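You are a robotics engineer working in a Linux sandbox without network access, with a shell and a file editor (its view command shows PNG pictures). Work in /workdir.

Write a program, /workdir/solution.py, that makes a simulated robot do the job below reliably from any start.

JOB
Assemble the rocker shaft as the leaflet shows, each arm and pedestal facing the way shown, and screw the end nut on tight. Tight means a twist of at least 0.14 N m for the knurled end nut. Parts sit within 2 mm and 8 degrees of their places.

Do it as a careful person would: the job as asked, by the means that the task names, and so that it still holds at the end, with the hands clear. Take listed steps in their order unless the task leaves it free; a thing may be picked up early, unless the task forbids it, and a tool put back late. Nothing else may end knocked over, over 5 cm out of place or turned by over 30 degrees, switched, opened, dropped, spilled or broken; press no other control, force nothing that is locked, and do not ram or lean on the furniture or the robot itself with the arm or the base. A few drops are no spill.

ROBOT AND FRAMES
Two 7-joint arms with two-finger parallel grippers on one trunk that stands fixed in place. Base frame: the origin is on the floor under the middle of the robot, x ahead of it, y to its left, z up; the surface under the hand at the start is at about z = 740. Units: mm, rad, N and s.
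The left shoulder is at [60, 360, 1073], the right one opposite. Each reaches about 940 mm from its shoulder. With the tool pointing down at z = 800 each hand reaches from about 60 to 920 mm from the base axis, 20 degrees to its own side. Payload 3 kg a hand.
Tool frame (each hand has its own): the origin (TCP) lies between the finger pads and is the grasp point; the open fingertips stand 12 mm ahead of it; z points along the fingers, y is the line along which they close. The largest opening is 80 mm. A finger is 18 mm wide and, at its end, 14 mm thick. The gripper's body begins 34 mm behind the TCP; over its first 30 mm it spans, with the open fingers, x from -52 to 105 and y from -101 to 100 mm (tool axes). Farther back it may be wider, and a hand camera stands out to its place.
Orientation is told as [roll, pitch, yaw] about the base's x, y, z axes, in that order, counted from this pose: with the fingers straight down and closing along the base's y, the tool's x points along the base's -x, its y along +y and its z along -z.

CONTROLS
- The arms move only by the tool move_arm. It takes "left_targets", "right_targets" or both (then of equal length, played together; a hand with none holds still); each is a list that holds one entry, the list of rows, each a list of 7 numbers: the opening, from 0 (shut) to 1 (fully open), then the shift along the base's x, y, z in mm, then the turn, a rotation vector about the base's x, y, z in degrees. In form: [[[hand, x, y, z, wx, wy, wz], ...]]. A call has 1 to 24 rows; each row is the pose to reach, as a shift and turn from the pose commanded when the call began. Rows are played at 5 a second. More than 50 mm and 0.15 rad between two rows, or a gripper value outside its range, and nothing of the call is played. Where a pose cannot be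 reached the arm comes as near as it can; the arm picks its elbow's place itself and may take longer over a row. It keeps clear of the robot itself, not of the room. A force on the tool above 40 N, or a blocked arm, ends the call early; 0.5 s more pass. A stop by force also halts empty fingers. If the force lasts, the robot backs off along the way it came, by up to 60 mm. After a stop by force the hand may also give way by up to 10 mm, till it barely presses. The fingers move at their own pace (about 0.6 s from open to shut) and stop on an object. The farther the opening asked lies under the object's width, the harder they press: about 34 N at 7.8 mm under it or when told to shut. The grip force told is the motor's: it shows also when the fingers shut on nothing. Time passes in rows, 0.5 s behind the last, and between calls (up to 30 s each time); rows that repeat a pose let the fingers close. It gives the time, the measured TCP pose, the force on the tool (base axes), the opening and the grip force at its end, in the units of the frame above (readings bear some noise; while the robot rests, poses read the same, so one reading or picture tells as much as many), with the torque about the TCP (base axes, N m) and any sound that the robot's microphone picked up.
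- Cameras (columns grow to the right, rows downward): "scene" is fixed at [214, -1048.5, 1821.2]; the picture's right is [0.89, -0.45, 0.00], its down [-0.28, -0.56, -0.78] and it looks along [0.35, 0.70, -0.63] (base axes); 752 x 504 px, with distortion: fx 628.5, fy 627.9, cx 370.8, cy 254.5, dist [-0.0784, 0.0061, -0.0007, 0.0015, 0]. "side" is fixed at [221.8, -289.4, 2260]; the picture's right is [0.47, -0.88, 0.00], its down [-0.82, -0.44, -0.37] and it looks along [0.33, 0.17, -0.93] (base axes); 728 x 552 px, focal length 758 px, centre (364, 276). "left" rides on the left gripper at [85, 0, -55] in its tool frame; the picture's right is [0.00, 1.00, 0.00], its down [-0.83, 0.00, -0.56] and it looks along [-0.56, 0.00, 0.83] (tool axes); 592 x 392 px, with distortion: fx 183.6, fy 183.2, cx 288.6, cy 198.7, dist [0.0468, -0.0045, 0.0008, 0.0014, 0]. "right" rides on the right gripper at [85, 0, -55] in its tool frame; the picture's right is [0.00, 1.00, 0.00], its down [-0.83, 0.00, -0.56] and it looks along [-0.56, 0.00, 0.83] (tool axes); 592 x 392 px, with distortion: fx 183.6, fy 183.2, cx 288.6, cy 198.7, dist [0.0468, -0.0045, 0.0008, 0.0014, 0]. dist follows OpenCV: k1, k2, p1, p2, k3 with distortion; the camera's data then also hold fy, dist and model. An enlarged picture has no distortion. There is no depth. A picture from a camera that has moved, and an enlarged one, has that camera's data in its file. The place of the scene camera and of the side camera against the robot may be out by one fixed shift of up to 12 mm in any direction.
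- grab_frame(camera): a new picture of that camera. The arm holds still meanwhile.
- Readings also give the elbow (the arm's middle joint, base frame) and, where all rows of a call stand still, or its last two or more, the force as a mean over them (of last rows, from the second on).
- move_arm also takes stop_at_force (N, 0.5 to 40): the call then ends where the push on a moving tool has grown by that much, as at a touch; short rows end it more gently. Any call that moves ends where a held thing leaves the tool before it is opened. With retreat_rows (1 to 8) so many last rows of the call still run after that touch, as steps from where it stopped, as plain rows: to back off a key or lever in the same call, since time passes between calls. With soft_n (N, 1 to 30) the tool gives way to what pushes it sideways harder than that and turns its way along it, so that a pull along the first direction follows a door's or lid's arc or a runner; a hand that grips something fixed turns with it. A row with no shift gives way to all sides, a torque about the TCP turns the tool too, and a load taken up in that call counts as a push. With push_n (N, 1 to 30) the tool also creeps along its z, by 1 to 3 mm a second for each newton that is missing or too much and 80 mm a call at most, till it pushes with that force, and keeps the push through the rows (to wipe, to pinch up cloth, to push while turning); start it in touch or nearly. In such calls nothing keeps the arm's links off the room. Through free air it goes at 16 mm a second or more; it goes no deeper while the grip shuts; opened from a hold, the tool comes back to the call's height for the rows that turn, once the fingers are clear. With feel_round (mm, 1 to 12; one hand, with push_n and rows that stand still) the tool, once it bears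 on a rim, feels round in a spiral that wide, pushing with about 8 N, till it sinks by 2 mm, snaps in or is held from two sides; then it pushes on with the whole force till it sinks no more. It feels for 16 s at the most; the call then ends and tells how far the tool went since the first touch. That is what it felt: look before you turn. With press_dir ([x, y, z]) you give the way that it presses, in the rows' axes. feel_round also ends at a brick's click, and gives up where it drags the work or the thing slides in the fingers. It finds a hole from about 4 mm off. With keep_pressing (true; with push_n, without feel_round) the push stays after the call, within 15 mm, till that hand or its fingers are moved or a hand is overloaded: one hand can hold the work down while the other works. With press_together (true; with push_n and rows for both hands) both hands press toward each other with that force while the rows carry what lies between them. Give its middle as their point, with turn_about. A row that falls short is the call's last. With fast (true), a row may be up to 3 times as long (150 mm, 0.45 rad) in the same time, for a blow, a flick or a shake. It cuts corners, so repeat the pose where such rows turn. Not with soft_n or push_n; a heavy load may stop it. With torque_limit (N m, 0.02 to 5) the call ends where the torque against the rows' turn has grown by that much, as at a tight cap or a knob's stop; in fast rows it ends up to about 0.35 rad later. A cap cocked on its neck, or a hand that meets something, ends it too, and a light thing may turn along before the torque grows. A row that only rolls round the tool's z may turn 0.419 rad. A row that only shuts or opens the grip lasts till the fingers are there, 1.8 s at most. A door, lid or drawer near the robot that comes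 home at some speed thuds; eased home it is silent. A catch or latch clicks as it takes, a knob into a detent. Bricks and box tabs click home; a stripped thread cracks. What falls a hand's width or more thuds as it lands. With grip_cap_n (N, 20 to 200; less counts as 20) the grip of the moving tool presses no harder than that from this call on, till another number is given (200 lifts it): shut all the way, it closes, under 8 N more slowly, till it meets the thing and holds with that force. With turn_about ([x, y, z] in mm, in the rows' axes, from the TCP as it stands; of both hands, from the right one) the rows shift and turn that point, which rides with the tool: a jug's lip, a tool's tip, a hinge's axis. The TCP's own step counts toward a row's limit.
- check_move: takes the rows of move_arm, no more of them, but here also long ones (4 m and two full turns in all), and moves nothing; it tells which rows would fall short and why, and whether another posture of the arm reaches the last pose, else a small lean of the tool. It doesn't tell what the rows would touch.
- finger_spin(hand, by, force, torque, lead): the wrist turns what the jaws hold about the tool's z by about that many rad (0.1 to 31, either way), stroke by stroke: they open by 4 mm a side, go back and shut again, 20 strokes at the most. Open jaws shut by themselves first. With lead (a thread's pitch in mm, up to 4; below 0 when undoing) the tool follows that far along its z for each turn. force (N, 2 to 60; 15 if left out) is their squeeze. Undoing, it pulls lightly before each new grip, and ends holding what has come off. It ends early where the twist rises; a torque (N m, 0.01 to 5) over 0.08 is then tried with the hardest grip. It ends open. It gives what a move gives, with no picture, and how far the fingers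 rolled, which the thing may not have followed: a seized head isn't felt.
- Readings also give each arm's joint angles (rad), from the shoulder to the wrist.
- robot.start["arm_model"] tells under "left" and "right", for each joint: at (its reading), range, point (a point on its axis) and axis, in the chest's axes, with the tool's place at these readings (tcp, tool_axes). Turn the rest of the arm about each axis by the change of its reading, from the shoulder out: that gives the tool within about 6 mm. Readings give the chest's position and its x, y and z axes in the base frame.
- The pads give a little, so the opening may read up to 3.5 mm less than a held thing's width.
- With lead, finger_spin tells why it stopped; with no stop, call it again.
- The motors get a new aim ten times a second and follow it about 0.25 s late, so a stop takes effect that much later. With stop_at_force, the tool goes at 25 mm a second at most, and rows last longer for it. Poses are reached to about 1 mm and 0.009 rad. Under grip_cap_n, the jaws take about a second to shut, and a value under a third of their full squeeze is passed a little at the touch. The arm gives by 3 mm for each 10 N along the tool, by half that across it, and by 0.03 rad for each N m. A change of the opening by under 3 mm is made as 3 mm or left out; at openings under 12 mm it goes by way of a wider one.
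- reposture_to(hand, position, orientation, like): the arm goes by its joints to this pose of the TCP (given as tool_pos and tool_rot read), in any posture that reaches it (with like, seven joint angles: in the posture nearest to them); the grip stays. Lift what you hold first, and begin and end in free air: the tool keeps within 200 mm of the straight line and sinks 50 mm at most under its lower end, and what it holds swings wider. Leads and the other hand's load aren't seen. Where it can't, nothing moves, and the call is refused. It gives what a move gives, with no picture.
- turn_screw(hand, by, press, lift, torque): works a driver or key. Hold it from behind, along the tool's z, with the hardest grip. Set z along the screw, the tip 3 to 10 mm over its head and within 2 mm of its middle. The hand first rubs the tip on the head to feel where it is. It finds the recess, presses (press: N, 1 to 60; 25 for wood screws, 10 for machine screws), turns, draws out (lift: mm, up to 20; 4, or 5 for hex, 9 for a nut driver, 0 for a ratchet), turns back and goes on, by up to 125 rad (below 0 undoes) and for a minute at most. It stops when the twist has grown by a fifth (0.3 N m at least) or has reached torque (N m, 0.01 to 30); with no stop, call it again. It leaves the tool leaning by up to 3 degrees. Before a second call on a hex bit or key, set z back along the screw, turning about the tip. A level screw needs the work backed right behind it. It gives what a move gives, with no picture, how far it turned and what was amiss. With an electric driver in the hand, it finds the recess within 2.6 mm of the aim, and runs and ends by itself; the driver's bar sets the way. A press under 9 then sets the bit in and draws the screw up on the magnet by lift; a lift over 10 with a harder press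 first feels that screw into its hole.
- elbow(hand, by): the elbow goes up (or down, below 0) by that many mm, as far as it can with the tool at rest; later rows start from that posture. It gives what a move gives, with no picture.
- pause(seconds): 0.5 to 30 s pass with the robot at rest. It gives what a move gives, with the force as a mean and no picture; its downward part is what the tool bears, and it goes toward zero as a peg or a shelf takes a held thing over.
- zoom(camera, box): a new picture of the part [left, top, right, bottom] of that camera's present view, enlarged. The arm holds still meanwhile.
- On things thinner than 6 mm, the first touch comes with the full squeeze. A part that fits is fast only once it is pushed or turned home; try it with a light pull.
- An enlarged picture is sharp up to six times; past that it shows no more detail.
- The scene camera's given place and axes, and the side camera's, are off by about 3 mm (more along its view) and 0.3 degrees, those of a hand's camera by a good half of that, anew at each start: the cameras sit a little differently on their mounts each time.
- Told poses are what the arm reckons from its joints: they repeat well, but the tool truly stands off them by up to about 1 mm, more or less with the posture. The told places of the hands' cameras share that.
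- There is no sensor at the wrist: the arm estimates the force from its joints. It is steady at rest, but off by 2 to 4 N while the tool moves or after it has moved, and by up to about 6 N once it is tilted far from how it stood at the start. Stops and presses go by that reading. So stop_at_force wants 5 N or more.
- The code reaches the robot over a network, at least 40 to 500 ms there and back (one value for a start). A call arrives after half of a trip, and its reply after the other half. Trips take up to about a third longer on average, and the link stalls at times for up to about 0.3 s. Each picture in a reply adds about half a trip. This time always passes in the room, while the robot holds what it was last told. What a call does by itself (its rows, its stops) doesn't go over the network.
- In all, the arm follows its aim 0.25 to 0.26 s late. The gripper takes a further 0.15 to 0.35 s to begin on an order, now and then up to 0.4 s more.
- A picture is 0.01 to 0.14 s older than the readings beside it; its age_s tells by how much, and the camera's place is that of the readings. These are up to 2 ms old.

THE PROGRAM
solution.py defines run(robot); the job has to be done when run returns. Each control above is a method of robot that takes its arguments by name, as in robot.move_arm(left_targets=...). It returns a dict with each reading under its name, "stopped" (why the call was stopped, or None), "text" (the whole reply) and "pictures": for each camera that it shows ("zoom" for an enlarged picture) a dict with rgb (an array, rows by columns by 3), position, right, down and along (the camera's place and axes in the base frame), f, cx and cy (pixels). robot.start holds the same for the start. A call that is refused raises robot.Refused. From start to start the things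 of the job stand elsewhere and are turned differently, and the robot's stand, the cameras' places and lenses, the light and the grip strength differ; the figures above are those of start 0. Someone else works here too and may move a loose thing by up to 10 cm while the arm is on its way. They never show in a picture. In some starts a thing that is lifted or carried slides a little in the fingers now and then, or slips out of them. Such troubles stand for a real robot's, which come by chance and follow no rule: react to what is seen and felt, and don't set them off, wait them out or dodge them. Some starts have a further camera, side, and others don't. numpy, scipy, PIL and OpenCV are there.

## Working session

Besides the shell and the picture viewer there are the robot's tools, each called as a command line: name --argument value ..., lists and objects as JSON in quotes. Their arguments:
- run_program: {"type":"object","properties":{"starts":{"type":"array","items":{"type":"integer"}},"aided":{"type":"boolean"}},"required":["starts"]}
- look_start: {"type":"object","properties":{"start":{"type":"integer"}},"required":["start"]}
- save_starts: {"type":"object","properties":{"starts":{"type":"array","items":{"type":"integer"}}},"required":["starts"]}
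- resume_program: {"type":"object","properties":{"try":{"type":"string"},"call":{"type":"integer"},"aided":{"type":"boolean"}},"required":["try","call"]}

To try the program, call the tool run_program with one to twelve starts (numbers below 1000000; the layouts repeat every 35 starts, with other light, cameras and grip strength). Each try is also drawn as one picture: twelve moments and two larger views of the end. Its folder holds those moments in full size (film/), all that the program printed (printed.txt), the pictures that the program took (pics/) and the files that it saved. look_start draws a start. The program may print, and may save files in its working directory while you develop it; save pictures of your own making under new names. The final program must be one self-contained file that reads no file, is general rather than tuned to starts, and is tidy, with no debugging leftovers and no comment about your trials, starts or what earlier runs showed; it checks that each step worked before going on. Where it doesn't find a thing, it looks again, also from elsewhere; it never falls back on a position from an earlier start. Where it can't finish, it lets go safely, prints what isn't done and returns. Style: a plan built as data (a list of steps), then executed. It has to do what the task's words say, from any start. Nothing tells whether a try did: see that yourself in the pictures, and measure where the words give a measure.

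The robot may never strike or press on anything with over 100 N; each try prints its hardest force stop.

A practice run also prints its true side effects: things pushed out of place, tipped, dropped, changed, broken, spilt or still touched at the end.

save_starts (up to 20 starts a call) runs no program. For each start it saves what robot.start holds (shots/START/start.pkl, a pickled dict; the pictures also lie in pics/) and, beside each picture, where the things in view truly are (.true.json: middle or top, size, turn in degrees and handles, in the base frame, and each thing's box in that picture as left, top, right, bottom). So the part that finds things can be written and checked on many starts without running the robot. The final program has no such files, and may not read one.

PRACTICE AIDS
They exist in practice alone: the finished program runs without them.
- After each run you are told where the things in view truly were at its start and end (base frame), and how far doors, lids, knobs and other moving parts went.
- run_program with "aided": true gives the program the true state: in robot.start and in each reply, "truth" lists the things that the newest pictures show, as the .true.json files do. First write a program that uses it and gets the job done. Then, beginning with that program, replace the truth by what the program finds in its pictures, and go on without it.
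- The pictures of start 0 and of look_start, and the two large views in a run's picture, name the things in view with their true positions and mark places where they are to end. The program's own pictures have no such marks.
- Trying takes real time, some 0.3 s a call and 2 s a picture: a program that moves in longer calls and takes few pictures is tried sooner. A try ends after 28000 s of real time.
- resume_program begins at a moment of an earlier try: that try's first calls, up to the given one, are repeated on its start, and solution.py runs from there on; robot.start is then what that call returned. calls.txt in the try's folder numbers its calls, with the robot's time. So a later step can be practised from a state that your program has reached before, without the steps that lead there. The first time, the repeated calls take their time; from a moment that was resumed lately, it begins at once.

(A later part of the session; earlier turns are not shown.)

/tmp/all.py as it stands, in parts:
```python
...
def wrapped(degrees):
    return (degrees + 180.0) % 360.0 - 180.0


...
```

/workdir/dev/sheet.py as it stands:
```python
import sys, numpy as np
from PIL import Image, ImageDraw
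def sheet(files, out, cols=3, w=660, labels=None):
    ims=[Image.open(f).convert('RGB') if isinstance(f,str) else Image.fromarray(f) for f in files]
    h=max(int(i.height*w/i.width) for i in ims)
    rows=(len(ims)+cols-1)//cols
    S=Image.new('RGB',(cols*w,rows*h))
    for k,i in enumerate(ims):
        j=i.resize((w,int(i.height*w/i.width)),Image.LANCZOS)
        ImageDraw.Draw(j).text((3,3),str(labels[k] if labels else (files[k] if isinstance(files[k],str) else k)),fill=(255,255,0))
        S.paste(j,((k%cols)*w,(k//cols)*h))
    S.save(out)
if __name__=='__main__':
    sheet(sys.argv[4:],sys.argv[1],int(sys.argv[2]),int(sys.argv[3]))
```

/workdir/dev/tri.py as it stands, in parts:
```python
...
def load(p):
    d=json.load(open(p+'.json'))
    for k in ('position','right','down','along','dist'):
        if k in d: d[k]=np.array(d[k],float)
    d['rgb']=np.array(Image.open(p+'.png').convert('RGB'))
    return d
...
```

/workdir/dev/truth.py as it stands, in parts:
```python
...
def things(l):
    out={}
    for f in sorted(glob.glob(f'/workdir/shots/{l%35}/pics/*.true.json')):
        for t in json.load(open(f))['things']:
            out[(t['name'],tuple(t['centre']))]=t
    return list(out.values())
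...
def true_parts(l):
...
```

```bash
cd /workdir; cat src/d_kin.py src/e_plan.py; cat dev/t4.py dev/truth.py dev/lib.py
```

```text
# ---------------------------------------------------------------------------------- kinematics

class Kinematics:
    """One arm's joints, for many postures at once."""

    def __init__(self, model, chest):
        self.zero = np.array(model["at"])
        self.points = apply(chest, model["point"])
        self.axes = unit(np.array(model["axis"]) @ chest[:3, :3].T)
        self.low, self.high = np.array(model["range"]).T + [[0.06], [-0.06]]
        self.low[3] = 0.56
        self.shoulder = self.points[0]
        self.sense = np.sign(self.axes[0, 2])     # the two arms are mirror images
        self.tool = np.eye(4)
        self.tool[:3, :3] = Rotation.from_matrix(np.transpose(model["tool_axes"])).as_matrix()
        self.tool[:3, 3] = model["tcp"]
        self.tool = chest @ self.tool

    def forward(self, postures):
        """The tool's poses and each joint's point and axis."""
        count = len(postures)
        turn, shift = np.tile(np.eye(3), (count, 1, 1)), np.zeros((count, 3))
        points, axes = np.empty((2, count, 7, 3))
        for joint, (point, axis) in enumerate(zip(self.points, self.axes)):
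            points[:, joint], axes[:, joint] = turn @ point + shift, turn @ axis
            cross = np.cross(np.eye(3), axis)
            angle = (postures[:, joint] - self.zero[joint])[:, None, None]
            turn = turn @ (np.eye(3) + np.sin(angle) * cross + (1 - np.cos(angle)) * (cross @ cross))
            shift = points[:, joint] - turn @ point
        poses = np.tile(np.eye(4), (count, 1, 1))
        poses[:, :3, :3] = turn @ self.tool[:3, :3]
        poses[:, :3, 3] = turn @ self.tool[:3, 3] + shift
        return poses, points, axes

    def solve(self, targets, postures, rounds=22):
        """Goes from these postures to ones that reach the targets, and tells which of them do."""
        for done in range(rounds + 1):
            poses, points, axes = self.forward(postures)
            turn = targets[:, :3, :3] @ poses[:, :3, :3].transpose(0, 2, 1)
            error = np.c_[(targets - poses)[:, :3, 3] / 300, Rotation.from_matrix(turn).as_rotvec()]
            if done == rounds:
                return postures, norm(error) < 0.004
            swing = np.cross(axes, poses[:, None, :3, 3] - points) / 300
            jacobian = np.concatenate([swing, axes], 2).transpose(0, 2, 1)
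            bias = np.zeros_like(postures)
            if done < rounds - 4:
                bias[:, 2] = -0.6 * postures[:, 2]
            for _ in range(2):
                rest = error - (jacobian @ bias[..., None])[..., 0]
                square = jacobian @ jacobian.transpose(0, 2, 1) + 2e-4 * np.eye(6)
                step = bias + (jacobian.transpose(0, 2, 1) @ np.linalg.solve(square, rest[..., None]))[..., 0]
                free = ~((postures <= self.low) & (step < 0) | (postures >= self.high) & (step > 0))
                jacobian, bias = jacobian * free[:, None], bias * free
            step *= np.minimum(1, 0.5 / np.maximum(np.abs(step).max(1, keepdims=True), 1e-9))
            postures = np.clip(postures + step, self.low, self.high)

    def angles(self, poses):
        """The bearing from the shoulder and the tool's roll, pitch and yaw, as the wrist is wound."""
        offset = poses[:, :3, 3] - 150 * poses[:, :3, 2] - self.shoulder
        bearing = np.degrees(np.arctan2(offset[:, 1], offset[:, 0]))
        angles = Rotation.from_matrix(poses[:, :3, :3] * (-1, 1, -1)).as_euler("xyz", degrees=True)
        unwound = bearing - self.sense * np.degrees(self.low[6] + self.high[6]) / 2
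        angles[:, 2] = unwound + wrapped(angles[:, 2] - unwound)
        return bearing, angles

    def natural(self, targets):
        """Elbow-up postures for the targets, and which of them reach."""
        bearing, angles = self.angles(targets)
        seeds = np.tile([0.0, 0.6, 0.0, 1.6, 0.0, 0.9, 0.0], (len(targets), 1))
        seeds[:, 0] = self.sense * np.radians(bearing)
        seeds[:, 6] = self.sense * np.radians(bearing - angles[:, 2])
        return self.solve(targets, np.clip(seeds, self.low, self.high))

    def line(self, start, end, step):
        """Poses in short steps from one pose to another, turning the way that the wrist allows."""
        ends = np.array([start, end])
        angles = self.angles(ends)[1]
        if norm(difference(start, end)[3:]) < 0.3:
            angles[1, 2] = angles[0, 2] + wrapped(angles[1, 2] - angles[0, 2])
        count = int(max(norm(end[:3, 3] - start[:3, 3]) / step, np.abs(angles[1] - angles[0]).sum() / 7.5)) + 1
        places = np.linspace(*ends[:, :3, 3], count + 1)[1:]
        turns = np.linspace(*angles, count + 1)[1:, ::-1]
        return np.array([tool_frame(place, *turn) for place, turn in zip(places, turns)])

    def balls(self, postures):
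        """Balls (x, y, z, radius) that fill the forearm, the wrist and the gripper's body."""
        poses, points, axes = self.forward(postures)
        wrist, side = points[:, 5], self.sense * axes[:, 5]
        back = axes[:, 4] * np.sign(np.sum(axes[:, 4] * (points[:, 3] - wrist), 1))[:, None]
        centres = wrist[:, None] + FOREARM[:, :1] * back[:, None] + FOREARM[:, 1:2] * side[:, None]
        bridge = (wrist + poses[:, :3, 3] - 207 * poses[:, :3, 2]) / 2
        centres = np.concatenate([centres, bridge[:, None]], 1)
        radii = np.broadcast_to(np.r_[FOREARM[:, 2], 50][:, None] + 8, centres.shape[:2] + (1,))
        body = placed(BODY * (1, self.sense, 1, 1) + (0, 0, 0, 3), poses)
        return np.concatenate([np.concatenate([centres, radii], 2), body], 1)


# Balls of the forearm: back from the wrist's axis, along that axis, radius.
FOREARM = np.array([
    (0, 0, 52), (0, 40, 56), (0, 82, 50), (40, 88, 42), (80, 88, 38), (120, 80, 40),
    (160, 55, 50), (200, 25, 58), (240, 0, 60), (290, 0, 62), (340, 0, 66)], float)

# Balls of the gripper's body, its camera and the last links, in the tool frame.
BODY = np.array(
    [(x, y, -44, 10) for x in (-10, 10) for y in np.linspace(-90, 90, 13)]
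    + [(0, y, z, r) for z, r in ((-58, 23), (-80, 26)) for y in np.linspace(-79, 79, 9)]
    + [(0, y, -92, 33) for y in (-25, 0, 25)]
    + [(0, 55, -108, 20), (0, 82, -102, 20), (90, 0, -64, 25), (64, 0, -80, 11), (46, 0, -92, 11)]
    + [(x, -66, -120, 25) for x in (-13, 13)]
    + [(0, 0, z, 48) for z in (-130, -160, -195, -230, -250)], float)

# Balls of one finger, with y counted outward from its pad.
FINGER = np.array(
    [(x, y, z, 2) for x in (-7, 0, 7) for y in (2, 12) for z in (10, 3, -4)]
    + [(x, 10, -13, 7) for x in (-3, 3)] + [(0, 15, -25, 11)], float)


def finger_balls(width):
    outward = FINGER + (0, width / 2, 0, 0)
    return np.r_[outward, outward * (1, -1, 1, 1)]


def placed(balls, poses):
    """Balls given in a frame, for each of that frame's poses."""
    centres = balls[:, :3] @ poses[:, :3, :3].transpose(0, 2, 1) + poses[:, None, :3, 3]
    return np.concatenate([centres, np.broadcast_to(balls[:, 3:], centres.shape[:2] + (1,))], 2)

# ------------------------------------------------------------------------------------ planning

SAFE_Z = 995.0      # a TCP this high carries any part over the shaft
LOOK_UP = 60.0      # the last look at a part is from this far above the grasp
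ROOMY = 20.0        # more clearance than this counts as the same
PITCHES = (0, -12, 15, -24, 30, 45, 58)


class Room:
    """What the robot has to keep clear of, as boxes with rounded upright edges."""

    def __init__(self, things):
        self.boxes = []
        for shape, pose in things:
            for solid in shape.solids:
                low, high = solid.min(0), solid.max(0)
                half = (high - low) / 2
                rounding = half[0] if len(solid) > 8 and abs(half[0] - half[1]) < 0.01 else 0.0
                top = apply(pose, solid)[:, 2].max()
                self.boxes.append((pose @ frame(low + half), half - (rounding, rounding, 0), rounding, top))

    def clearance(self, balls):
        """For each set of balls, the least distance to the table or to a box."""
        bottoms = balls[..., 2] - balls[..., 3]
        least = np.minimum(np.where(bottoms < TABLE, bottoms - TABLE, ROOMY), ROOMY)
        for pose, half, rounding, top in self.boxes:
            low = bottoms < top + ROOMY
            near = balls[low]
            beyond = np.abs((near[:, :3] - pose[:3, 3]) @ pose[:3, :3]) - half
            level = np.maximum(norm(np.maximum(beyond[:, :2], 0)) - rounding, 0)
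            least[low] = np.minimum(least[low], np.hypot(level, np.maximum(beyond[:, 2], 0)) - near[:, 3])
        return least.min(-1)

    def check(self, arm, poses, width, load=None):
        """The clearance at each tool pose, below zero out of reach, and the postures there."""
        postures, reached = arm.natural(poses)
        extra = finger_balls(width) if load is None else np.r_[finger_balls(width), load]
        clearance = self.clearance(np.concatenate([arm.balls(postures), placed(extra, poses)], 1))
        return np.where(reached, clearance, -1.0), postures

    def cost(self, arm, poses, width):
        """How awkward it is to come straight down to each pose; infinite where it can't be done."""
        clearance, postures = self.check(arm, poses, width)
        above, reached = arm.natural(raised(poses, SAFE_Z))
        spare = np.minimum(np.minimum(postures, above) - arm.low, arm.high - np.maximum(postures, above))
        cost = 12 / np.maximum(clearance, 0.1) + 8 * np.maximum(0.4 - spare, 0).sum(1)
        return np.where(reached & (clearance > 1.5), cost, np.inf)

    def hides(self, eyes, target):
        """Whether something stands between each eye and the target."""
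        line = target + np.linspace(0.3, 1, 12)[:, None] * (eyes - target)[:, None]
        return self.clearance(np.dstack([line, np.full(line.shape[:2], 8)])) < 0

    def route(self, arm, start, goal, width, load=None, shaft=None):
        """Tool poses that go up, across and down to the goal, as low as is clear; or None.

        With the shaft's pose given, a load stays low until it is near the shaft.
        """
        ways = [[raised(start, z), raised(goal, z)] for z in (0, 900, SAFE_Z, 1040, 1090)]
        if shaft is not None and gap(start, shaft) > 190:
            sides = unit((start - shaft)[:3, 3] * (1, 1, 0)), (-1, 0, 0)
            feet = [shifted(goal, 150 * np.array(side) - (0, 0, goal[2, 3])) for side in sides]
            ways = [[raised(start, z), raised(foot, z), raised(foot, goal[2, 3]), goal]
                    for z in (800, 860) for foot in feet] + ways[2:]
        step = 45 if load is None else 30
        for stops in ways:
            across = [pose for ends in zip(stops, stops[1:]) if not np.allclose(ends[0][:2], ends[1][:2])
                      for pose in arm.line(*ends, 15)]
            if not across or self.check(arm, np.array([stops[0], *across]), width, load)[0].min() > 10:
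                stops = [start, *stops, goal]
                return np.concatenate([arm.line(*ends, step) for ends in zip(stops, stops[1:])])
        return None


def raised(poses, z):
    """The poses, lifted to at least that height."""
    higher = np.array(poses)
    higher[..., 2, 3] = np.maximum(higher[..., 2, 3], z)
    return higher


def load_balls(part):
    """Balls that mark out a held part, whose pose is given in the tool frame."""
    points = np.vstack([solid[::max(1, len(solid) // 8)] for solid in part.kind.shape.solids])
    return np.c_[apply(part.pose, points), np.full(len(points), 2)]


@dataclass
class Transfer:
    """A way to take a part and put it somewhere."""

    cost: float
    hand: "Hand"
    part: Part
    grasp: np.ndarray       # the tool's pose at the grasp
    width: float            # the part's width between the pads
    opening: float          # the jaws' opening on the way down
    target: np.ndarray      # the part's pose when it is let go


def grasps(part, pitch):
    """The tool poses at this pitch for each way to grip the part, and the part's widths there."""
    tip = 12 * np.cos(np.radians(pitch)) + 9 * abs(np.sin(np.radians(pitch)))
    z = max(part.pose[2, 3] + part.kind.hold, TABLE + 4 + tip)
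    poses = [tool_frame((*apply(part.pose, (x, 0, 0))[:2], z), heading(part.pose) + turn, pitch)
             for turn, x, _ in part.kind.grips]
    return np.array(poses), np.array([width for _, _, width in part.kind.grips])


def transfers(room, hand, part, targets, bias):
    """The ways in which a hand can bring a part to one of the targets, each with a cost added."""
    for pitch in PITCHES:
        poses, widths = grasps(part, pitch)
        costs, openings = np.full(len(poses), np.inf), widths + 16.0
        for width, spare in itertools.product(set(widths), (16, 8)):
            chosen = np.flatnonzero(widths == width)
            cost = room.cost(hand.arm, poses[chosen], width + spare) + (16 - spare) / 4
            better = chosen[cost < costs[chosen]]
            openings[better], costs[chosen] = width + spare, np.minimum(cost, costs[chosen])
        eyes = (shifted(poses, LOOK_UP * UP) @ hand.mount)[:, :3, 3]
        costs += 6 * room.hides(eyes, part.pose[:3, 3] + 12 * UP) + abs(pitch) / 8 + hand.effort(poses)
        costs += widths / 20 + [abs(wrapped(4 * turn)) / 40 * part.kind.facing for turn, _, _ in part.kind.grips]
        for index in np.argsort(costs)[:4 if part.kind.facing else 1]:
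            if np.isfinite(costs[index]):
                drops = targets @ inverse(part.pose) @ poses[index]
                ends = room.cost(hand.arm, drops, widths[index] + 5) + bias
                ends += np.abs(hand.arm.angles(drops)[1][:, 2]) / 150
                if np.isfinite(ends.min()):
                    yield Transfer(costs[index] + ends.min(), hand, part, poses[index], widths[index],
                                   openings[index], targets[ends.argmin()])
from lib import *
import truth
from types import SimpleNamespace as NS
M=np.eye(4); M[:3]=np.transpose([[0,1,0],[-.8272,0,-.5619],[-.5619,0,.8272],[85,0,-55]])
ST=[(770,-80),(770,-80),(720,-30),(770,-30),(670,20),(670,70),(720,20),(670,20),(670,120),(670,-80),(720,-30),(670,70),(670,120),(670,-180),(670,20),(670,-80),(670,70),(670,-30),(670,20),(670,120),(670,-80),(670,-80),(720,70),(720,120),(720,70),(720,-30),(670,-80),(720,-30),(670,-80),(670,120),(720,-30),(670,70),(670,120),(670,70),(720,20)]
for l in map(int,sys.argv[1:]):
    st=pickle.load(open(f'shots/{l}/start.pkl','rb'))
    H=[NS(name=h,arm=Kinematics(st['arm_model'][h],frame(st['chest position'])),mount=M,effort=lambda p:0) for h in HANDS]
    stand=frame((*ST[l],740)); P=[Part(KINDS[k],frame(c,y)) for k,c,y in truth.true_parts(l)]
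    lx=max(ST[l][0]+95,max([p.pose[0,3]+45 for p in P if p.pose[1,3]>ST[l][1]+60]+[0]))
    cards=[(CARDS[0].bulk(),frame((max(lx,ST[l][0]+125),ST[l][1]+290,740),0,29.4)),(CARDS[1].bulk(),frame((ST[l][0]+178,ST[l][1]-265,740),0,20.8))]
    stack=[(ARM,stand@frame((0,0,z))) for z in (37,77,125)]
    room=Room([(STAND,stand)]+cards+stack+[(p.kind.shape,p.pose) for p in P]+[(PEG,p.pose) for p in P if p.kind.perch])
    t=time.time(); out=[]
    for p in P:
        T=np.array([stand@frame((0,0,173 if p.kind.name!='end nut' else 195),y) for y in ([0] if p.kind.facing else range(0,360,30))])
        opts=[x for h in H for x in transfers(room,h,p,T,0)]
        tag='D'
        if not opts:
            T=np.array([frame((480,0,800),y) for y in range(0,360,30)]); tag='R'
            opts=[x for h in H for x in transfers(room,h,p,T,0)]
        if not opts: out.append(f'NONE:{p.kind.name}{p.pose[:2,3].round()}{heading(p.pose):.0f}'); continue
        b=min(opts,key=lambda x:x.cost); a=b.hand.arm.angles(b.grasp[None])[1][0]
        if tag=='R' or b.cost>7: out.append(f'{tag}:{p.kind.name}/{b.hand.name[0]}{a[1]:.0f}/{b.cost:.0f}')
    print(l,' '.join(out),round(time.time()-t))
import json,glob,numpy as np
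def things(l):
    out={}
    for f in sorted(glob.glob(f'/workdir/shots/{l%35}/pics/*.true.json')):
        for t in json.load(open(f))['things']:
            out[(t['name'],tuple(t['centre']))]=t
    return list(out.values())
KIND={'shaft washer':'washer','red rocker arm':'red arm','blue rocker arm':'blue arm','shaft pedestal':'pedestal','spacer spring':'spring','knurled end nut':'nut'}
if __name__=='__main__':
    for l in (7,12,15,17,18,22,26,28,34):
        print(l,' '.join(f"{KIND.get(t['name'],t['name'])[:3]}({t['centre'][0]:.0f},{t['centre'][1]:.0f},{t['yaw']:.0f})" for t in things(l)))
def true_parts(l):
    out=[]
    for t in things(l):
        if t['name'] in KIND:
            k=KIND[t['name']]; k='end nut' if k=='nut' else k
            o={'red arm':(6.3,2.2),'blue arm':(6.3,2.2),'pedestal':(0,-8)}.get(k,(0,0)); a=np.radians(t['yaw'])
            c=np.array(t['centre'][:2])+[o[0]*np.cos(a)-o[1]*np.sin(a),o[0]*np.sin(a)+o[1]*np.cos(a)]
            out.append((k,(*c,t['foot_top_z'][0]),t['yaw']+90))
    return out
import glob,json,sys,time,pickle,os
sys.path.insert(0,'/workdir/dev')
def source(upto='z'):
    return '\n\n'.join(open(f).read() for f in sorted(glob.glob('/workdir/src/*.py')) if os.path.basename(f)[0]<=upto)
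open('/tmp/all.py','w').write(source())
exec(compile(source(),'/tmp/all.py','exec'))
from sheet import sheet
from PIL import Image
def loadpic(p):
    d=json.load(open(p+'.json'))
    d['rgb']=np.array(Image.open(p+'.png').convert('RGB'))
    return d
def cam_of(d):
    c=np.eye(4); c[:3]=np.transpose([d[k] for k in ('right','down','along','position')]); return c
def lens_of(d): return np.array([[d['f'],0,d['cx']],[0,d['f'],d['cy']],[0,0,1.]])
def view_of(d):
    v=View(d['rgb'],cam_of(d),lens_of(d)); return v
def rgb_of(view): return (np.exp(view.tone)-10).clip(0,255).astype(np.uint8)
def draw(view,items,k=1,img=None,gain=1):
    im=rgb_of(view) if img is None else img
    im=(im*float(gain)).clip(0,255).astype(np.uint8)
    im=cv2.resize(im,None,fx=k,fy=k,interpolation=cv2.INTER_CUBIC)
    for it in items:
        shape,pose=it[:2]; col=it[2] if len(it)>2 else (0,255,0)
        p,n=outline(view,shape,pose,4/k)
        for u,v in (view.project(apply(pose,p))+0.5)*k-0.5: cv2.circle(im,(int(round(u)),int(round(v))),0 if k<2 else 1,col,-1)
    return im
def crop(im,view,P,half,k=1):
    u,v=((view.project(np.array(P,float))+.5)*k).astype(int); h=int(half*view.scale(np.array(P,float))*k)
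    return cv2.getRectSubPix(im,(2*h,2*h),(float(u),float(v)))
```

```bash
cd /workdir; cat src/c_vision.py; cat dev/base.py dev/e6.py dev/surv.py dev/t3.py
```

```text
# -------------------------------------------------------------------------------------- vision

class View:
    """A picture without distortion. The camera's axes are right, down and along."""

    def __init__(self, rgb, camera, lens, valid=None):
        self.camera, self.lens = camera, lens
        self.tone = np.log(cv2.GaussianBlur(rgb.astype(np.float32), (0, 0), 0.9) + 10)
        self.clear = np.ones(rgb.shape[:2], bool) if valid is None else valid

    def local(self, points):
        return (points - self.camera[:3, 3]) @ self.camera[:3, :3]

    def pixels(self, local):
        return local[..., :2] / local[..., 2:] * self.lens[0, 0] + self.lens[:2, 2]

    def project(self, points):
        return self.pixels(self.local(points))

    def on_level(self, pixel, z):
        ray = self.camera[:3, :3] @ np.linalg.solve(self.lens, [*pixel, 1.0])
        return self.camera[:3, 3] + ray * (z - self.camera[2, 3]) / ray[2]

    def scale(self, point):
        """Pixels for each mm at that point."""
        return self.lens[0, 0] / self.local(point)[2]

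    def silhouette(self, shape, pose, grow=0.0, corner=(0, 0), size=None):
        """The pixels that a shape covers, widened by some pixels, in a window of the picture."""
        mask = np.zeros(size or self.clear.shape, np.uint8)
        for solid in shape.solids:
            local = self.local(apply(pose, solid))
            ahead, behind = local[local[:, 2] > 8], local[local[:, 2] <= 8, None]
            cuts = ahead + (behind - ahead) * (ahead[:, 2:] - 8) / (ahead - behind)[..., 2:]
            flat = self.pixels(np.r_[ahead, cuts.reshape(-1, 3)]) - corner
            if len(flat):
                cv2.fillConvexPoly(mask, cv2.convexHull(np.int32(np.round(flat * 8))), 1, shift=3)
        return widened(mask, grow)

    def hide(self, shape, pose, grow=0.0):
        self.clear = self.clear & ~self.silhouette(shape, pose, grow)


def widened(mask, pixels):
    """A mask made wider, or narrower for a number below zero."""
    size = 2 * int(round(abs(pixels))) + 1
    disc = cv2.getStructuringElement(cv2.MORPH_ELLIPSE, (size, size))
    return (cv2.dilate if pixels > 0 else cv2.erode)(mask.astype(np.uint8), disc) > 0


def sample(image, pixels):
    return cv2.remap(image.astype(np.float32, copy=False), np.float32(pixels), None, cv2.INTER_LINEAR)


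def outline(view, shape, pose, spacing):
    """Points on a shape's visible edges, in its own frame, and their normals in the picture."""
    lines = []
    for solid in shape.solids:
        flat = np.float32(view.project(apply(pose, solid)))
        lines.append(solid[cv2.convexHull(flat, returnPoints=False)[:, 0]])
    eye = apply(inverse(pose), view.camera[:3, 3])
    lines += [rim for rim, facing in shape.rims if unit(eye - rim[0]) @ facing > 0.15]
    free = view.clear & ~view.silhouette(shape, pose, -1.5)
    points, normals = [np.zeros((0, 3))], [np.zeros((0, 2))]
    for index, line in enumerate(lines):
        loop = np.r_[line, line[:1]]
        sides = np.diff(view.project(apply(pose, loop)), axis=0)
        run = np.r_[0, np.cumsum(norm(sides))]
        marks = np.linspace(0, run[-1], int(np.clip(run[-1] / spacing, 8, 400)), endpoint=False)
        dots = np.transpose([np.interp(marks, run, column) for column in loop.T])
        mask = free if index < len(shape.solids) else view.clear
        shown = sample(mask, view.project(apply(pose, dots))[None])[0] > 0.5
        points.append(dots[shown])
        normals.append(unit(sides[np.searchsorted(run, marks[shown], "right") - 1, ::-1] * (1, -1)))
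    return np.vstack(points), np.vstack(normals)


def edge_evidence(view, shape, pose, offsets):
    """Edge strength across each outline point at offsets in mm, and how each nudge shifts it."""
    scale = view.scale(pose[:3, 3])
    points, normals = outline(view, shape, pose, max(2.0, 1.2 * scale))
    if not len(points):
        return np.zeros((0, len(offsets))), np.zeros((0, 6))
    flat = view.project(apply(pose, points))
    slopes = [np.sum((view.project(apply(nudged(pose, step), points)) - flat) * normals, 1)
              for step in 1e-3 * np.eye(6)]
    line = flat[:, None] + scale * offsets[:, None] * normals[:, None]
    across = normals[:, None]
    along = 0.4 * scale * across[..., ::-1] * (1, -1)
    change = sum(sample(view.tone, line + across + way * along) - sample(view.tone, line - across + way * along)
                 for way in (-1, 0, 1)) / 3
    grey = change.mean(2, keepdims=True)
    strength = np.hypot(grey[..., 0], 1.5 * norm(change - grey))
    strength *= sample(view.clear, line) > 0.99
    return strength / (strength + 0.15), np.transpose(slopes) * 1e3 / scale


GUESSES = np.r_[np.zeros((1, 6)), np.random.default_rng(1).normal(size=(1500, 6))]


def fit(views, shape, pose, spread):
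    """Lays a shape on the edges in the views; gives its pose and the share of it that they bear out.

    The spread says how far the pose may be off along and about its own axes, in mm and degrees.
    """
    spread = np.r_[spread[:3], np.radians(spread[3:])] + 1e-6
    first, share = pose, 0.0
    reach = 2.5 * max(spread[:3].max(), 20 * spread[3:].max()) + 1
    offsets = np.arange(-round(reach * 10), round(reach * 10) + 1) / 10
    for width in (1.0, 0.5, 0.25, 0, 0, 0, 0):
        strength, slopes = map(np.vstack, zip(*(edge_evidence(view, shape, pose, offsets) for view in views)))
        if len(slopes) < 12:
            return first, 0.0
        off = difference(first, pose) / spread
        if width:
            soft = cv2.GaussianBlur(strength, (0, 1), 0.8 * width * reach, sigmaY=1e-3)
            steps = width * GUESSES
            cells = np.int32(np.round(10 * ((steps * spread) @ slopes.T - offsets[0])))
            score = soft[np.arange(len(soft)), np.clip(cells, 0, len(offsets) - 1)].mean(1)
            step = steps[np.argmax(score - 0.002 * np.sum((steps + off) ** 2, 1))]
        else:
            peaks = (strength > np.roll(strength, 1, 1)) & (strength >= np.roll(strength, -1, 1))
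            best = np.argmax(strength * peaks * np.exp(-offsets ** 2 / 2), 1)
            miss, sharp = offsets[best], (strength * peaks)[np.arange(len(best)), best]
            share = float(np.mean(np.exp(-miss ** 2) * np.minimum(sharp / 0.3, 1) ** 2))
            weights = sharp * np.maximum(1 - (miss / 1.5) ** 2, 0) ** 2
            terms = slopes * spread
            step = np.linalg.solve(terms.T * weights @ terms + np.eye(6), terms.T * weights @ miss - off)
        pose = nudged(pose, step * spread)
    return pose, share


def from_above(tiles, camera, area, scale):
    """Joins one camera's pictures to a view straight down on an area (near, far, right, left)."""
    near, far, right, left = area
    level = np.eye(4)
    level[:3] = np.transpose([(0, -1, 0), (-1, 0, 0), (0, 0, -1), camera[:3, 3]])
    x, y, z = camera[:3, 3]
    lens = scale * np.array([[z - TABLE, 0, left - y], [0, z - TABLE, far - x], [0, 0, 1 / scale]])
    size = int(scale * (left - right)), int(scale * (far - near))
    total = np.zeros((size[1], size[0], 4), np.float32)
    for rgb, tile_lens in tiles:
        inside = np.pad(np.ones(np.subtract(rgb.shape[:2], 2), np.uint8), 1)
        weight = cv2.distanceTransform(inside, cv2.DIST_L1, 3)[..., None]
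        warp = lens @ level[:3, :3].T @ camera[:3, :3] @ np.linalg.inv(tile_lens)
        total += cv2.warpPerspective(np.dstack([rgb * weight, weight]), warp, size)
    return View(total[..., :3] / np.maximum(total[..., 3:], 1e-3), level, lens, total[..., 3] > 2)


def colour_masks(view):
    """Sorts the pixels of a view from above by their colour against that of the table near them."""
    tone = view.tone - np.median(view.tone[view.clear], axis=0)
    for slack in (0.13, 0.08):
        plain = view.clear & (np.ptp(tone, axis=2) < slack) & (np.abs(tone[..., 1]) < 0.8)
        sums = cv2.resize(np.dstack([tone, np.ones_like(plain)]) * plain[..., None], None,
                          fx=0.125, fy=0.125, interpolation=cv2.INTER_AREA)
        sums = cv2.GaussianBlur(sums, (0, 0), 3 * view.lens[0, 0] / (view.camera[2, 3] - TABLE))
        tone = tone - cv2.resize(sums[..., :3] / (sums[..., 3:] + 0.02), plain.shape[::-1])
    light = tone[..., 1]
    red, blue = tone[..., 0] - light, tone[..., 2] - light
    masks = {
        "red": (red > 0.28) & (blue > -0.12),
        "blue": (blue > 0.45) & (red < -0.2) & (blue + red > 0.05),
        "green": (red < -0.25) & (blue + red < 0.05),
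        "brass": blue < -0.28,
        "grey": (blue - red > 0.11) & (np.abs(red) < 0.25),
        "dark": light < -0.4}
    masks["thing"] = masks["red"] | (blue - red > 0.09)
    return masks


def match(view, mask, shape, pose, reach):
    """The pose, shifted level by up to reach, whose silhouette best fills the mask, and its score."""
    corners = apply(pose, np.vstack(shape.solids))
    middle, flat = corners.mean(0), view.project(corners)
    scale = view.scale(middle)
    corner = np.floor(flat.min(0) - 5 * scale)
    size = np.int32(flat.max(0) + 5 * scale - corner)
    inside = view.silhouette(shape, pose, 0, corner, tuple(size[::-1]))
    around = widened(inside, 4 * scale) & ~inside
    template = np.float32(inside / inside.sum() - around / around.sum()) / 2
    margin = int(reach * scale)
    shift = np.c_[np.eye(2), margin - corner]
    marked, clear = (cv2.warpAffine(image.view(np.uint8), shift, tuple(size + 2 * margin), flags=cv2.INTER_NEAREST)
                     for image in (mask, view.clear))
    scores = cv2.matchTemplate(np.float32(clear * (2.0 * marked - 1)), template, cv2.TM_CCORR)
    _, score, _, place = cv2.minMaxLoc(scores)
    return shifted(pose, view.on_level(view.project(middle) + place - margin, middle[2]) - middle), score


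def best_of(results):
    return max(results, key=lambda result: result[1])


def find_stand(views):
    """The stand's pose, or None."""
    plate = Shape(STAND.solids[:1])
    greens = [colour_masks(view)["green"] for view in views]
    pose, _ = best_of(match(view, green, plate, frame((700, 0, TABLE), yaw), 300)
                      for view, green in zip(views, greens) for yaw in range(-24, 25, 4))
    pose, _ = fit(views, plate, pose, (4, 4, 0, 0, 0, 2))
    pose, share = fit(views, STAND, pose, (1.5, 1.5, 0, 0, 0, 0.7))
    return pose if share > 0.4 else None


def find_card(views, card, stand):
    """The pose of one of the leaning cards, or None."""
    papers = [(view, colour_masks(view)["thing"]) for view in views]
    where = apply(stand, card.place)
    for reach, yaws in ((130, range(-15, 16, 5)), (25, np.arange(-15, 16, 1.5))):
        pose, score = best_of(match(view, paper, card.foot(), frame(where, yaw, card.slope), reach)
                              for view, paper in papers for yaw in yaws)
        where = pose[:3, 3]
    return pose if score > 0.15 else None


def find_parts(view):
    """The parts that a view from above shows, and the pixels where it shows none."""
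    masks = colour_masks(view)
    bare = view.clear & ~masks["thing"] & ~masks["brass"]
    scale = view.lens[0, 0] / (view.camera[2, 3] - TABLE)
    parts = []
    for colour, bridge in (("red", 15), ("blue", 15), ("brass", 10), ("grey", 4)):
        marked = widened(widened(masks[colour] & view.clear, -0.7 * scale), 0.7 * scale)
        blobs = widened(widened(marked, bridge * scale), -bridge * scale)
        _, _, stats, centres = cv2.connectedComponentsWithStats(blobs.view(np.uint8))
        areas = stats[:, cv2.CC_STAT_AREA] / scale ** 2
        mask = blobs if colour == "brass" else masks["thing"] | blobs
        for centre in centres[1:][(areas[1:] > 120) & (areas[1:] < 6000)]:
            readings = [reading for kind in KINDS.values() if kind.colour == colour for rest in kind.rests()
                        for reading in explain(view, mask, kind, rest, centre)
                        if has_its_look(view, masks["dark"], reading[0])]
            if readings:
                part, _ = best_of(readings)
                parts.append(part)
                view.hide(part.kind.shape, part.pose, 2 * scale)
    return parts, bare


def explain(view, mask, kind, rest, pixel):
    """Ways to see a blob as a part of this kind that rests so, each with a score."""
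    middle = apply(rest, (0, 0, kind.height / 2))
    place = view.on_level(pixel, TABLE + middle[2]) - middle
    turns = range(0, 360, 12) if kind.facing or lean(rest) > 10 else (0,)
    matches = [match(view, mask, kind.shape, frame(place, yaw) @ rest, 14) for yaw in turns]
    for pose, filled in sorted(matches, key=lambda result: -result[1])[:3]:
        if filled > 0.45:
            pose, share = fit([view], kind.shape, pose, (2, 2, 0, 0, 0, 5 * kind.facing))
            if share > 0.45:
                yield Part(kind, pose), share + filled + 0.16 * (rest[2, 3] == kind.perch)


def has_its_look(view, dark, part):
    """Tells the grey parts apart: a pedestal is light, and only the nut has a plain top."""
    kind = part.kind
    if kind.colour != "grey":
        return True
    is_dark = dark[view.silhouette(kind.shape, part.pose) & view.clear].mean() > 0.45
    if kind.shape is PEDESTAL:
        return not is_dark
    top = np.vstack([circle(radius, kind.height - 1) for radius in (2, 4, 6, 8, 9.5)])
    is_plain = sample(view.tone, view.project(apply(part.pose, top))[None])[0].std(0).mean() < 0.15
    return is_dark and is_plain == (kind.shape is NUT)
import numpy as np, time, pickle, cv2
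from scipy.spatial.transform import Rotation as Rot
DOWN=np.diag([-1.,1,-1])
def rot_of(rpy): return Rot.from_euler('xyz',rpy).as_matrix()@DOWN
def pose(yaw=0,pitch=0,roll=0): return Rot.from_euler('xyz',[roll,pitch,yaw],degrees=True).as_matrix()@DOWN
class Bot:
    def __init__(s,robot):
        s.r=robot; s.last=robot.start; s.grip={'left':1,'right':1}
    def pos(s,h): return np.array(s.last[h+'_tool_pos'])
    def rot(s,h): return rot_of(s.last[h+'_tool_rot'])
    def go(s,h,p=None,R=None,g=None,step=45,hold=0,**kw):
        p0,R0=s.pos(h),s.rot(h)
        p=p0 if p is None else np.array(p,float); R=R0 if R is None else R
        if g is not None: s.grip[h]=g
        w=Rot.from_matrix(R@R0.T).as_rotvec()
        n=max(1,int(np.ceil(max(np.linalg.norm(p-p0)/step,np.linalg.norm(w)/0.14))))
        k=min(n,24-hold)
        rows=[[s.grip[h],*((p-p0)*(i+1)/n),*np.degrees(w*(i+1)/n)] for i in range(k)]
        rows+= [rows[-1]]*hold
        rows=[[float(x) for x in r] for r in rows]
        t=time.time()
        s.last=s.r.move_arm(**{h+'_targets':[rows]},**kw)
        print('go',h,np.round(p,1),'->',s.pos(h),np.round(np.degrees(s.last[h+'_tool_rot']),1),'F',s.last[h+'_force'],'w',s.last[h+'_gripper_width'],s.last[h+'_grip_force'],s.last['stopped'],list(s.last.get('pictures',{})),'t',s.last['t'],'real %.1f'%(time.time()-t))
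        if k<n and not s.last['stopped']: return s.go(h,p,R,None,step,hold,**kw)
        return s.last
    def zoom_at(s,cam,P,half,pic=None):
        pic=pic or s.last['pictures'].get(cam) or s.r.grab_frame(camera=cam)['pictures'][cam]
        u,v=project(pic,np.array([P],float))[0]
        H,W=pic['rgb'].shape[:2]
        hx=half*W/H
        u=np.clip(u,hx,W-hx); v=np.clip(v,half,H-half)
        t=time.time()
        z=s.r.zoom(camera=cam,box=[int(u-hx),int(v-half),int(u+hx),int(v+half)])['pictures']['zoom']
        print('zoom',cam,'real %.1f'%(time.time()-t))
        return z
def project(pic,P):
    d=np.asarray(P,float)-pic['position']
    x=d@pic['right']/(d@pic['along']); y=d@pic['down']/(d@pic['along'])
    if 'dist' in pic:
        k1,k2,p1,p2,k3=pic['dist']; r2=x*x+y*y; k=1+k1*r2+k2*r2*r2+k3*r2**3
        x,y=x*k+2*p1*x*y+p2*(r2+2*x*x), y*k+p1*(r2+2*y*y)+2*p2*x*y
    return np.stack([pic['f']*x+pic['cx'],pic.get('fy',pic['f'])*y+pic['cy']],-1)
def wrap(a): return (a+180)%360-180
def hub(c,yaw,o):
    a=np.radians(yaw); return np.array(c[:2])+[o[0]*np.cos(a)-o[1]*np.sin(a),o[0]*np.sin(a)+o[1]*np.cos(a)]
def extra(r): return [l for l in r['text'].split('\n') if not l.startswith(('left','right','chest','t:'))]
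def run(robot):
    b=Bot(robot); S=robot.start['pictures']
    sh=np.array([670,-80.])
    park={'left':[400,520,1100],'right':[400,-520,1100]}
    for h in park: b.go(h,park[h],pose(0))
    used=[]
    def things():
        return robot.grab_frame(camera='scene')['truth']
    cur=['right']
    def one(name,z,w,zrel,off=(0,0),dy=None,nut=False):
        T=things()
        T=T['things'] if isinstance(T,dict) else T
        c=[t for t in T if t['name']==name and np.hypot(*(np.array(t['centre'][:2])-sh))>40][0]
        xy=hub(c['centre'],c['yaw'],off)
        h='left' if xy[1]>60 else 'right'
        if h!=cur[0]: b.go(cur[0],park[cur[0]],pose(0))
        cur[0]=h
        if dy is None: yaw=yaw2=0
        else:
            opts=[(wrap(c['yaw']+dy+k),wrap(-90+dy+k)) for k in (0,180)]
            mid=-40 if h=='left' else 40
            yaw,yaw2=min(opts,key=lambda o:max(abs(o[0]),abs(o[1]))+.1*abs(o[0]))
            if abs(yaw2)>170: yaw,yaw2=opts[0] if abs(opts[0][1])<10 else opts[1]
        print('==',name,h,xy,yaw,yaw2)
        b.go(h,[*xy,980],pose(yaw/2),g=(w+16)/80)
        b.go(h,[*xy,z+25],pose(yaw),hold=1)
        b.go(h,[*xy,z],pose(yaw),hold=1,stop_at_force=10)
        b.go(h,g=0,hold=3)
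        b.go(h,[*xy,z+30],pose(yaw),step=15)
        if b.last['stopped']: print(extra(b.last)); return
        b.go(h,[*xy,975],pose(yaw/2))
        b.go(h,[*sh,975],pose(yaw2),hold=1)
        b.go(h,[*sh,z-740+945],pose(yaw2),hold=2)
        b.zoom_at(h,b.pos(h),60)
        b.go(h,[*sh,zrel],pose(yaw2),hold=1,step=4,stop_at_force=10)
        b.zoom_at(h,b.pos(h),60)
        if nut:
            for i in range(4):
                r=robot.finger_spin(hand=h,by=25,force=15,torque=0.2,lead=1.5); b.last=r; print(r['text'])
                b.zoom_at(h,b.pos(h),60)
                if r['stopped']: break
            b.grip[h]=0.5
        else:
            b.go(h,g=(w+3)/80,hold=4)
        print(extra(b.last))
        b.go(h,[*sh,985],pose(yaw2),hold=1)
        b.zoom_at('scene',[*sh,850],50,S['scene'])
    W=lambda:one('shaft washer',762,28,924)
    A=lambda n:one(n+' rocker arm',757,26,928,(6.3,2.2),0)
    P=lambda:one('shaft pedestal',760,28,930,(0,-8),90)
    W();A('red');P();A('blue');W();one('spacer spring',762,23,934);W();A('blue');P();A('red');one('shaft washer',762,28,931)
    one('knurled end nut',758,26,948,nut=True)
    b.go(cur[0],[560,-80,975],pose(0),hold=1)
    b.zoom_at(cur[0],[*sh,850],70)
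from lib import *
import truth
M=np.eye(4); M[:3]=np.transpose([[0,1,0],[-.8272,0,-.5619],[-.5619,0,.8272],[85,0,-55]])
CAL=np.load('dev/cal008.npy')
def tool_of(r,h): return tool_frame(r[h+'_tool_pos'],*np.degrees(r[h+'_tool_rot'])[::-1])
def survey(s,h,scale=1.2):
    D=pickle.load(open(f'runs/008_start{s}/data.pkl','rb'))
    T=[x for x in D if x[0]=='tile' and x[1]==h]
    tool=tool_of(T[0][3],h); cam=tool@shifted(M,CAL[(s-35)*2+HANDS.index(h),:3])
    v=from_above([(x[2]['rgb'],lens_of(x[2])) for x in T],cam,(280,1020,-620,620),scale)
    v.hide(gripper(80),tool,4)
    return v
def paint(m,v):
    im=np.zeros(v.clear.shape+(3,),np.uint8)+np.uint8(100)*v.clear[...,None]
    for k,c in dict(red=(255,0,0),blue=(0,0,255),green=(0,160,0),brass=(255,200,0),grey=(255,255,255),dark=(160,0,160)).items(): im[m[k]&v.clear]=c
    return im
if __name__=='__main__':
    ims=[]
    for s,h in ((38,'right'),(42,'right'),(44,'left')):
        t=time.time(); v=survey(s,h); t1=time.time(); m=colour_masks(v); print(t1-t,time.time()-t1)
        ims+=[rgb_of(v),paint(m,v)]
    sheet(ims,'dev/a.png',2,950)
from surv import *
ims=[];E={}
for s in range(35,47):
    t=time.time(); V=[survey(s,h) for h in HANDS]
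    st=find_stand(V)
    for v in V: v.hide(STAND,st,3)
    cards=[find_card(V,c,st) for c in CARDS]
    line=f'{s} '+' '.join('None' if c is None else f'{(c[:2,3]-st[:2,3]).round()}{heading(c):.0f}' for c in cards)
    T=truth.true_parts(s); seen=set()
    for v in V:
        for c,p in zip(CARDS,cards):
            if p is not None: v.hide(c[0],p,5)
        P=find_parts(v)
        for p in P:
            i=np.argmin([np.hypot(*(np.array(x[1][:2])-p.pose[:2,3])) for x in T]); k,c,yaw=T[i]
            e=p.pose[:3,3]-c; dy=wrapped(heading(p.pose)-yaw)*p.kind.facing
            if k!=p.kind.name or norm(e)>7 or abs(dy)>5: line+=f'\n   BAD {p.kind.name} ({k}) {p.pose[:3,3].round()} {norm(e):.0f} {dy:.0f} {np.round(p.dbg,2)}'
            else: seen.add(i); E.setdefault(k,[]).append([*e[:2],dy,*p.dbg])
    print(line,'missing',[(T[i][0],np.round(T[i][1][:2]).tolist()) for i in range(len(T)) if i not in seen],round(time.time()-t,1))
for k,e in E.items(): e=np.array(e); print(k,len(e),e.std(0).round(2)[:3],e.min(0)[3:].round(2),e.mean(0)[3:].round(2),e.max(0)[3:].round(2))
```

View /workdir/start0/pics/000_scene.png

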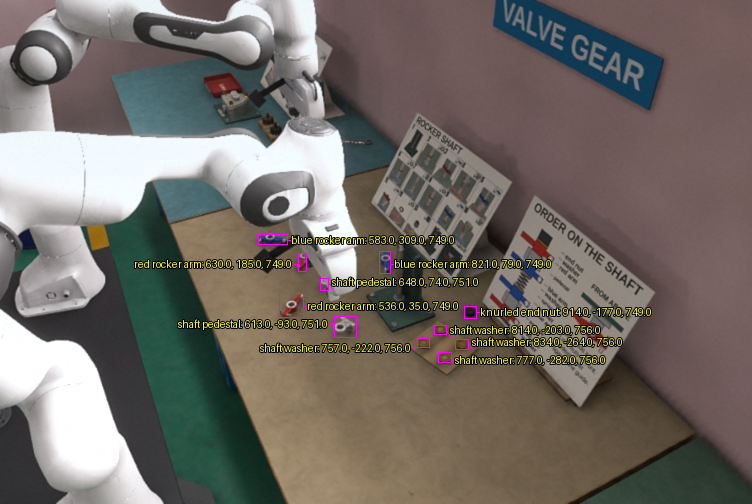

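View /workdir/start0/pics/000_side.png

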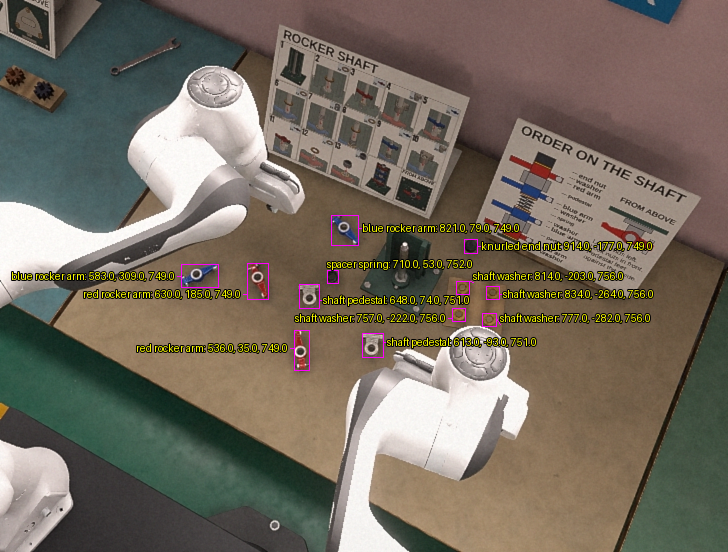

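```bash
cd /workdir; cat > dev/t5.py <<'EOF'
from lib import *
import truth
from types import SimpleNamespace as NS
M=np.eye(4); M[:3]=np.transpose([[0,1,0],[-.8272,0,-.5619],[-.5619,0,.8272],[85,0,-55]])
ST=[(770,-80),(770,-80),(720,-30),(770,-30),(670,20),(670,70),(720,20),(670,20),(670,120),(670,-80),(720,-30),(670,70),(670,120),(670,-180),(670,20),(670,-80),(670,70),(670,-30),(670,20),(670,120),(670,-80),(670,-80),(720,70),(720,120),(720,70),(720,-30),(670,-80),(720,-30),(670,-80),(670,120),(720,-30),(670,70),(670,120),(670,70),(720,20)]
if __name__=='__main__':
  for l in range(35):
    P=truth.true_parts(l); s=ST[l]
    print(l,s,' '.join(f"{k[:3]}({c[0]-s[0]:.0f},{c[1]-s[1]:.0f},{wrapped(y):.0f})" for k,c,y in P if c[0]-s[0]>-20 and k!='washer' or c[0]>780), len(P))
EOF
python3 dev/t5.py; python3 - <<'EOF'
import json,glob
t=json.load(open(glob.glob('/workdir/shots/26/pics/*scene.true.json')[0]))
print([k for k in t], [x['name'] for x in t['things']])
EOF
```

```text
0 (770, -80) was(64,-184,10) was(44,-123,21) blu(51,166,160) end(144,-97,-130) 12
1 (770, -80) was(63,-193,6) ped(22,222,-65) was(47,-131,17) spr(15,136,-40) red(7,330,-18) 12
2 (720, -30) red(93,218,26) ped(143,-100,157) spr(6,-327,-74) red(43,373,-140) 12
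3 (770, -30) was(58,-206,19) was(28,-150,30) spr(82,-50,-85) blu(13,223,-116) 12
4 (670, 20) was(129,-219,-13) ped(89,160,166) was(135,-155,-2) blu(166,-58,123) red(-2,134,-29) end(0,-120,-97) 12
5 (670, 70) ped(154,37,-19) blu(32,139,4) ped(79,25,65) end(45,-321,-78) 12
6 (720, 20) red(-2,181,41) ped(112,196,-179) spr(36,105,-115) ped(22,302,-14) end(104,-44,-105) 12
7 (670, 20) red(-17,322,165) red(37,201,63) end(26,115,133) 12
8 (670, 120) blu(180,-34,-80) red(31,175,-79) 12
9 (670, -80) spr(118,-9,-91) blu(35,186,34) ped(185,6,-5) end(153,-257,-125) 12
10 (720, -30) was(67,-178,-1) blu(-17,276,-146) ped(151,-55,92) end(128,-170,-172) 12
11 (670, 70) blu(54,304,-136) spr(165,-69,-47) blu(13,179,-10) 12
12 (670, 120) ped(113,-5,-157) blu(38,160,13) red(91,260,-23) 12
13 (670, -180) ped(102,321,-174) blu(189,34,50) spr(79,-50,-12) blu(91,180,30) 12
14 (670, 20) ped(-13,147,-106) red(122,-75,-87) 12
15 (670, -80) was(121,-171,10) ped(38,231,163) 12
16 (670, 70) was(117,-178,13) red(46,324,-171) ped(-5,267,167) ped(168,49,46) end(125,-35,-61) 12
17 (670, -30) ped(59,277,110) blu(-1,377,-96) spr(10,-110,-179) blu(110,-134,-12) 12
18 (670, 20) ped(-0,317,-171) spr(7,-347,-40) end(138,-143,-163) 12
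19 (670, 120) red(34,189,171) blu(168,-40,-109) end(6,-309,-17) 12
20 (670, -80) ped(132,51,-117) blu(21,233,-57) ped(54,123,107) end(63,-298,158) 12
21 (670, -80) spr(61,128,-175) ped(160,-42,84) red(23,381,171) 12
22 (720, 70) was(109,-206,18) ped(74,184,-70) was(81,-148,29) spr(-9,-332,-89) 12
23 (720, 120) ped(124,21,50) blu(32,352,157) 12
24 (720, 70) was(95,-226,-28) ped(166,-40,109) was(116,-166,-17) blu(50,163,12) ped(-6,282,21) 12
25 (720, -30) was(88,-195,-18) blu(9,181,-73) was(99,-132,-7) blu(42,277,-168) ped(172,-6,-107) 12
26 (670, -80) ped(57,310,26) end(115,55,-157) 12
27 (720, -30) red(115,-53,-106) ped(37,236,-86) blu(58,174,94) ped(113,348,163) 12
28 (670, -80) red(64,302,-36) 12
29 (670, 120) was(118,-201,-19) was(130,-138,-8) red(143,14,-89) 12
30 (720, -30) was(90,-247,-24) red(99,128,4) was(108,-185,-13) ped(108,42,-92) end(115,-79,-80) 12
31 (670, 70) ped(157,-3,161) blu(17,227,2) ped(67,144,157) 12
32 (670, 120) was(129,-190,-5) ped(107,83,115) was(126,-126,6) ped(66,275,-109) red(191,-41,89) 12
33 (670, 70) was(124,-167,6) ped(67,315,175) spr(36,129,112) blu(124,-7,-96) 12
34 (720, 20) was(86,-208,-19) was(98,-145,-8) red(49,181,36) 12
['time_s', 'things'] ['shaft washer', 'red rocker arm', 'shaft pedestal', 'blue rocker arm', 'shaft washer', 'spacer spring', 'shaft washer', 'blue rocker arm', 'shaft pedestal', 'red rocker arm', 'shaft washer', 'knurled end nut', 'leaflet']
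```

```bash
cd /workdir; cat > /tmp/a.py <<'EOF'
import sys; sys.path.insert(0,'/workdir/dev')
from t5 import *
for l in range(35):
    L=[t for t in truth.things(l) if t['name'] not in truth.KIND]
    print(l,[(t['name'],(np.array(t['centre'])-(*ST[l],740)).round().tolist(),t['yaw'],t['size']) for t in L])
print(L)
st=pickle.load(open('shots/0/start.pkl','rb')); print(st['arm_model']['right'])
EOF
python3 /tmp/a.py
```

```text
0 []
1 []
2 []
3 []
4 [('leaflet', [244.0, 321.0, 133.0], -94.0, [420.0, 193.0, 265.0])]
5 [('washer rack', [49.0, -205.0, 9.0], -94.0, [124.0, 112.0, 18.0])]
6 []
7 []
8 [('leaflet', [217.0, 286.0, 133.0], -92.0, [420.0, 193.0, 265.0])]
9 [('washer rack', [-42.0, -202.0, 9.0], -115.0, [124.0, 112.0, 18.0]), ('leaflet', [189.0, 361.0, 133.0], -87.0, [420.0, 193.0, 265.0])]
10 []
11 []
12 [('washer rack', [6.0, -215.0, 9.0], -95.0, [124.0, 112.0, 18.0])]
13 [('washer rack', [7.0, -204.0, 9.0], -86.0, [124.0, 112.0, 18.0])]
14 []
15 []
16 []
17 [('washer rack', [3.0, -206.0, 9.0], -95.0, [124.0, 112.0, 18.0])]
18 [('washer rack', [42.0, -151.0, 9.0], -89.0, [124.0, 112.0, 18.0]), ('leaflet', [184.0, 246.0, 133.0], -81.0, [420.0, 193.0, 265.0])]
19 [('washer rack', [-50.0, -192.0, 9.0], -71.0, [124.0, 112.0, 18.0])]
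20 []
21 [('washer rack', [25.0, -202.0, 9.0], -89.0, [124.0, 112.0, 18.0])]
22 []
23 []
24 []
25 []
26 [('leaflet', [214.0, 327.0, 133.0], -91.0, [420.0, 193.0, 265.0])]
27 []
28 [('washer rack', [15.0, -174.0, 9.0], -109.0, [124.0, 112.0, 18.0])]
29 []
30 []
31 []
32 []
33 []
34 []
[]
{'at': [0.06912, -0.35936, 0.07959, 2.33159, 0.03019, 1.16885, 0.1316], 'range': [[-2.86234, 2.86234], [-1.72788, 1.72788], [-2.86234, 2.86234], [0.10472, 3.03687], [-2.86234, 2.86234], [-0.57596, 3.12414], [-3.64774, 2.07694]], 'point': [[60.0, -360.0, 0.0], [60.0, -360.0, 0.0], [-50.9, -367.7, 295.8], [25.5, -355.8, 324.7], [407.5, -302.7, 250.2], [407.5, -302.7, 250.2], [494.6, -291.2, 143.2]], 'axis': [[0.0, 0.0, 1.0], [-0.069, 0.9976, 0.0], [-0.3508, -0.0243, 0.9361], [-0.1429, 0.9893, -0.0279], [0.9122, 0.1207, -0.3916], [-0.1313, 0.9914, -0.0001], [-0.0005, -0.0002, -1.0]], 'slides': [False, False, False, False, False, False, False], 'tcp': [494.6, -291.2, 43.2], 'tool_axes': [[-1.0, -0.0001, 0.0005], [-0.0001, 1.0, -0.0002], [-0.0005, -0.0002, -1.0]]}
```

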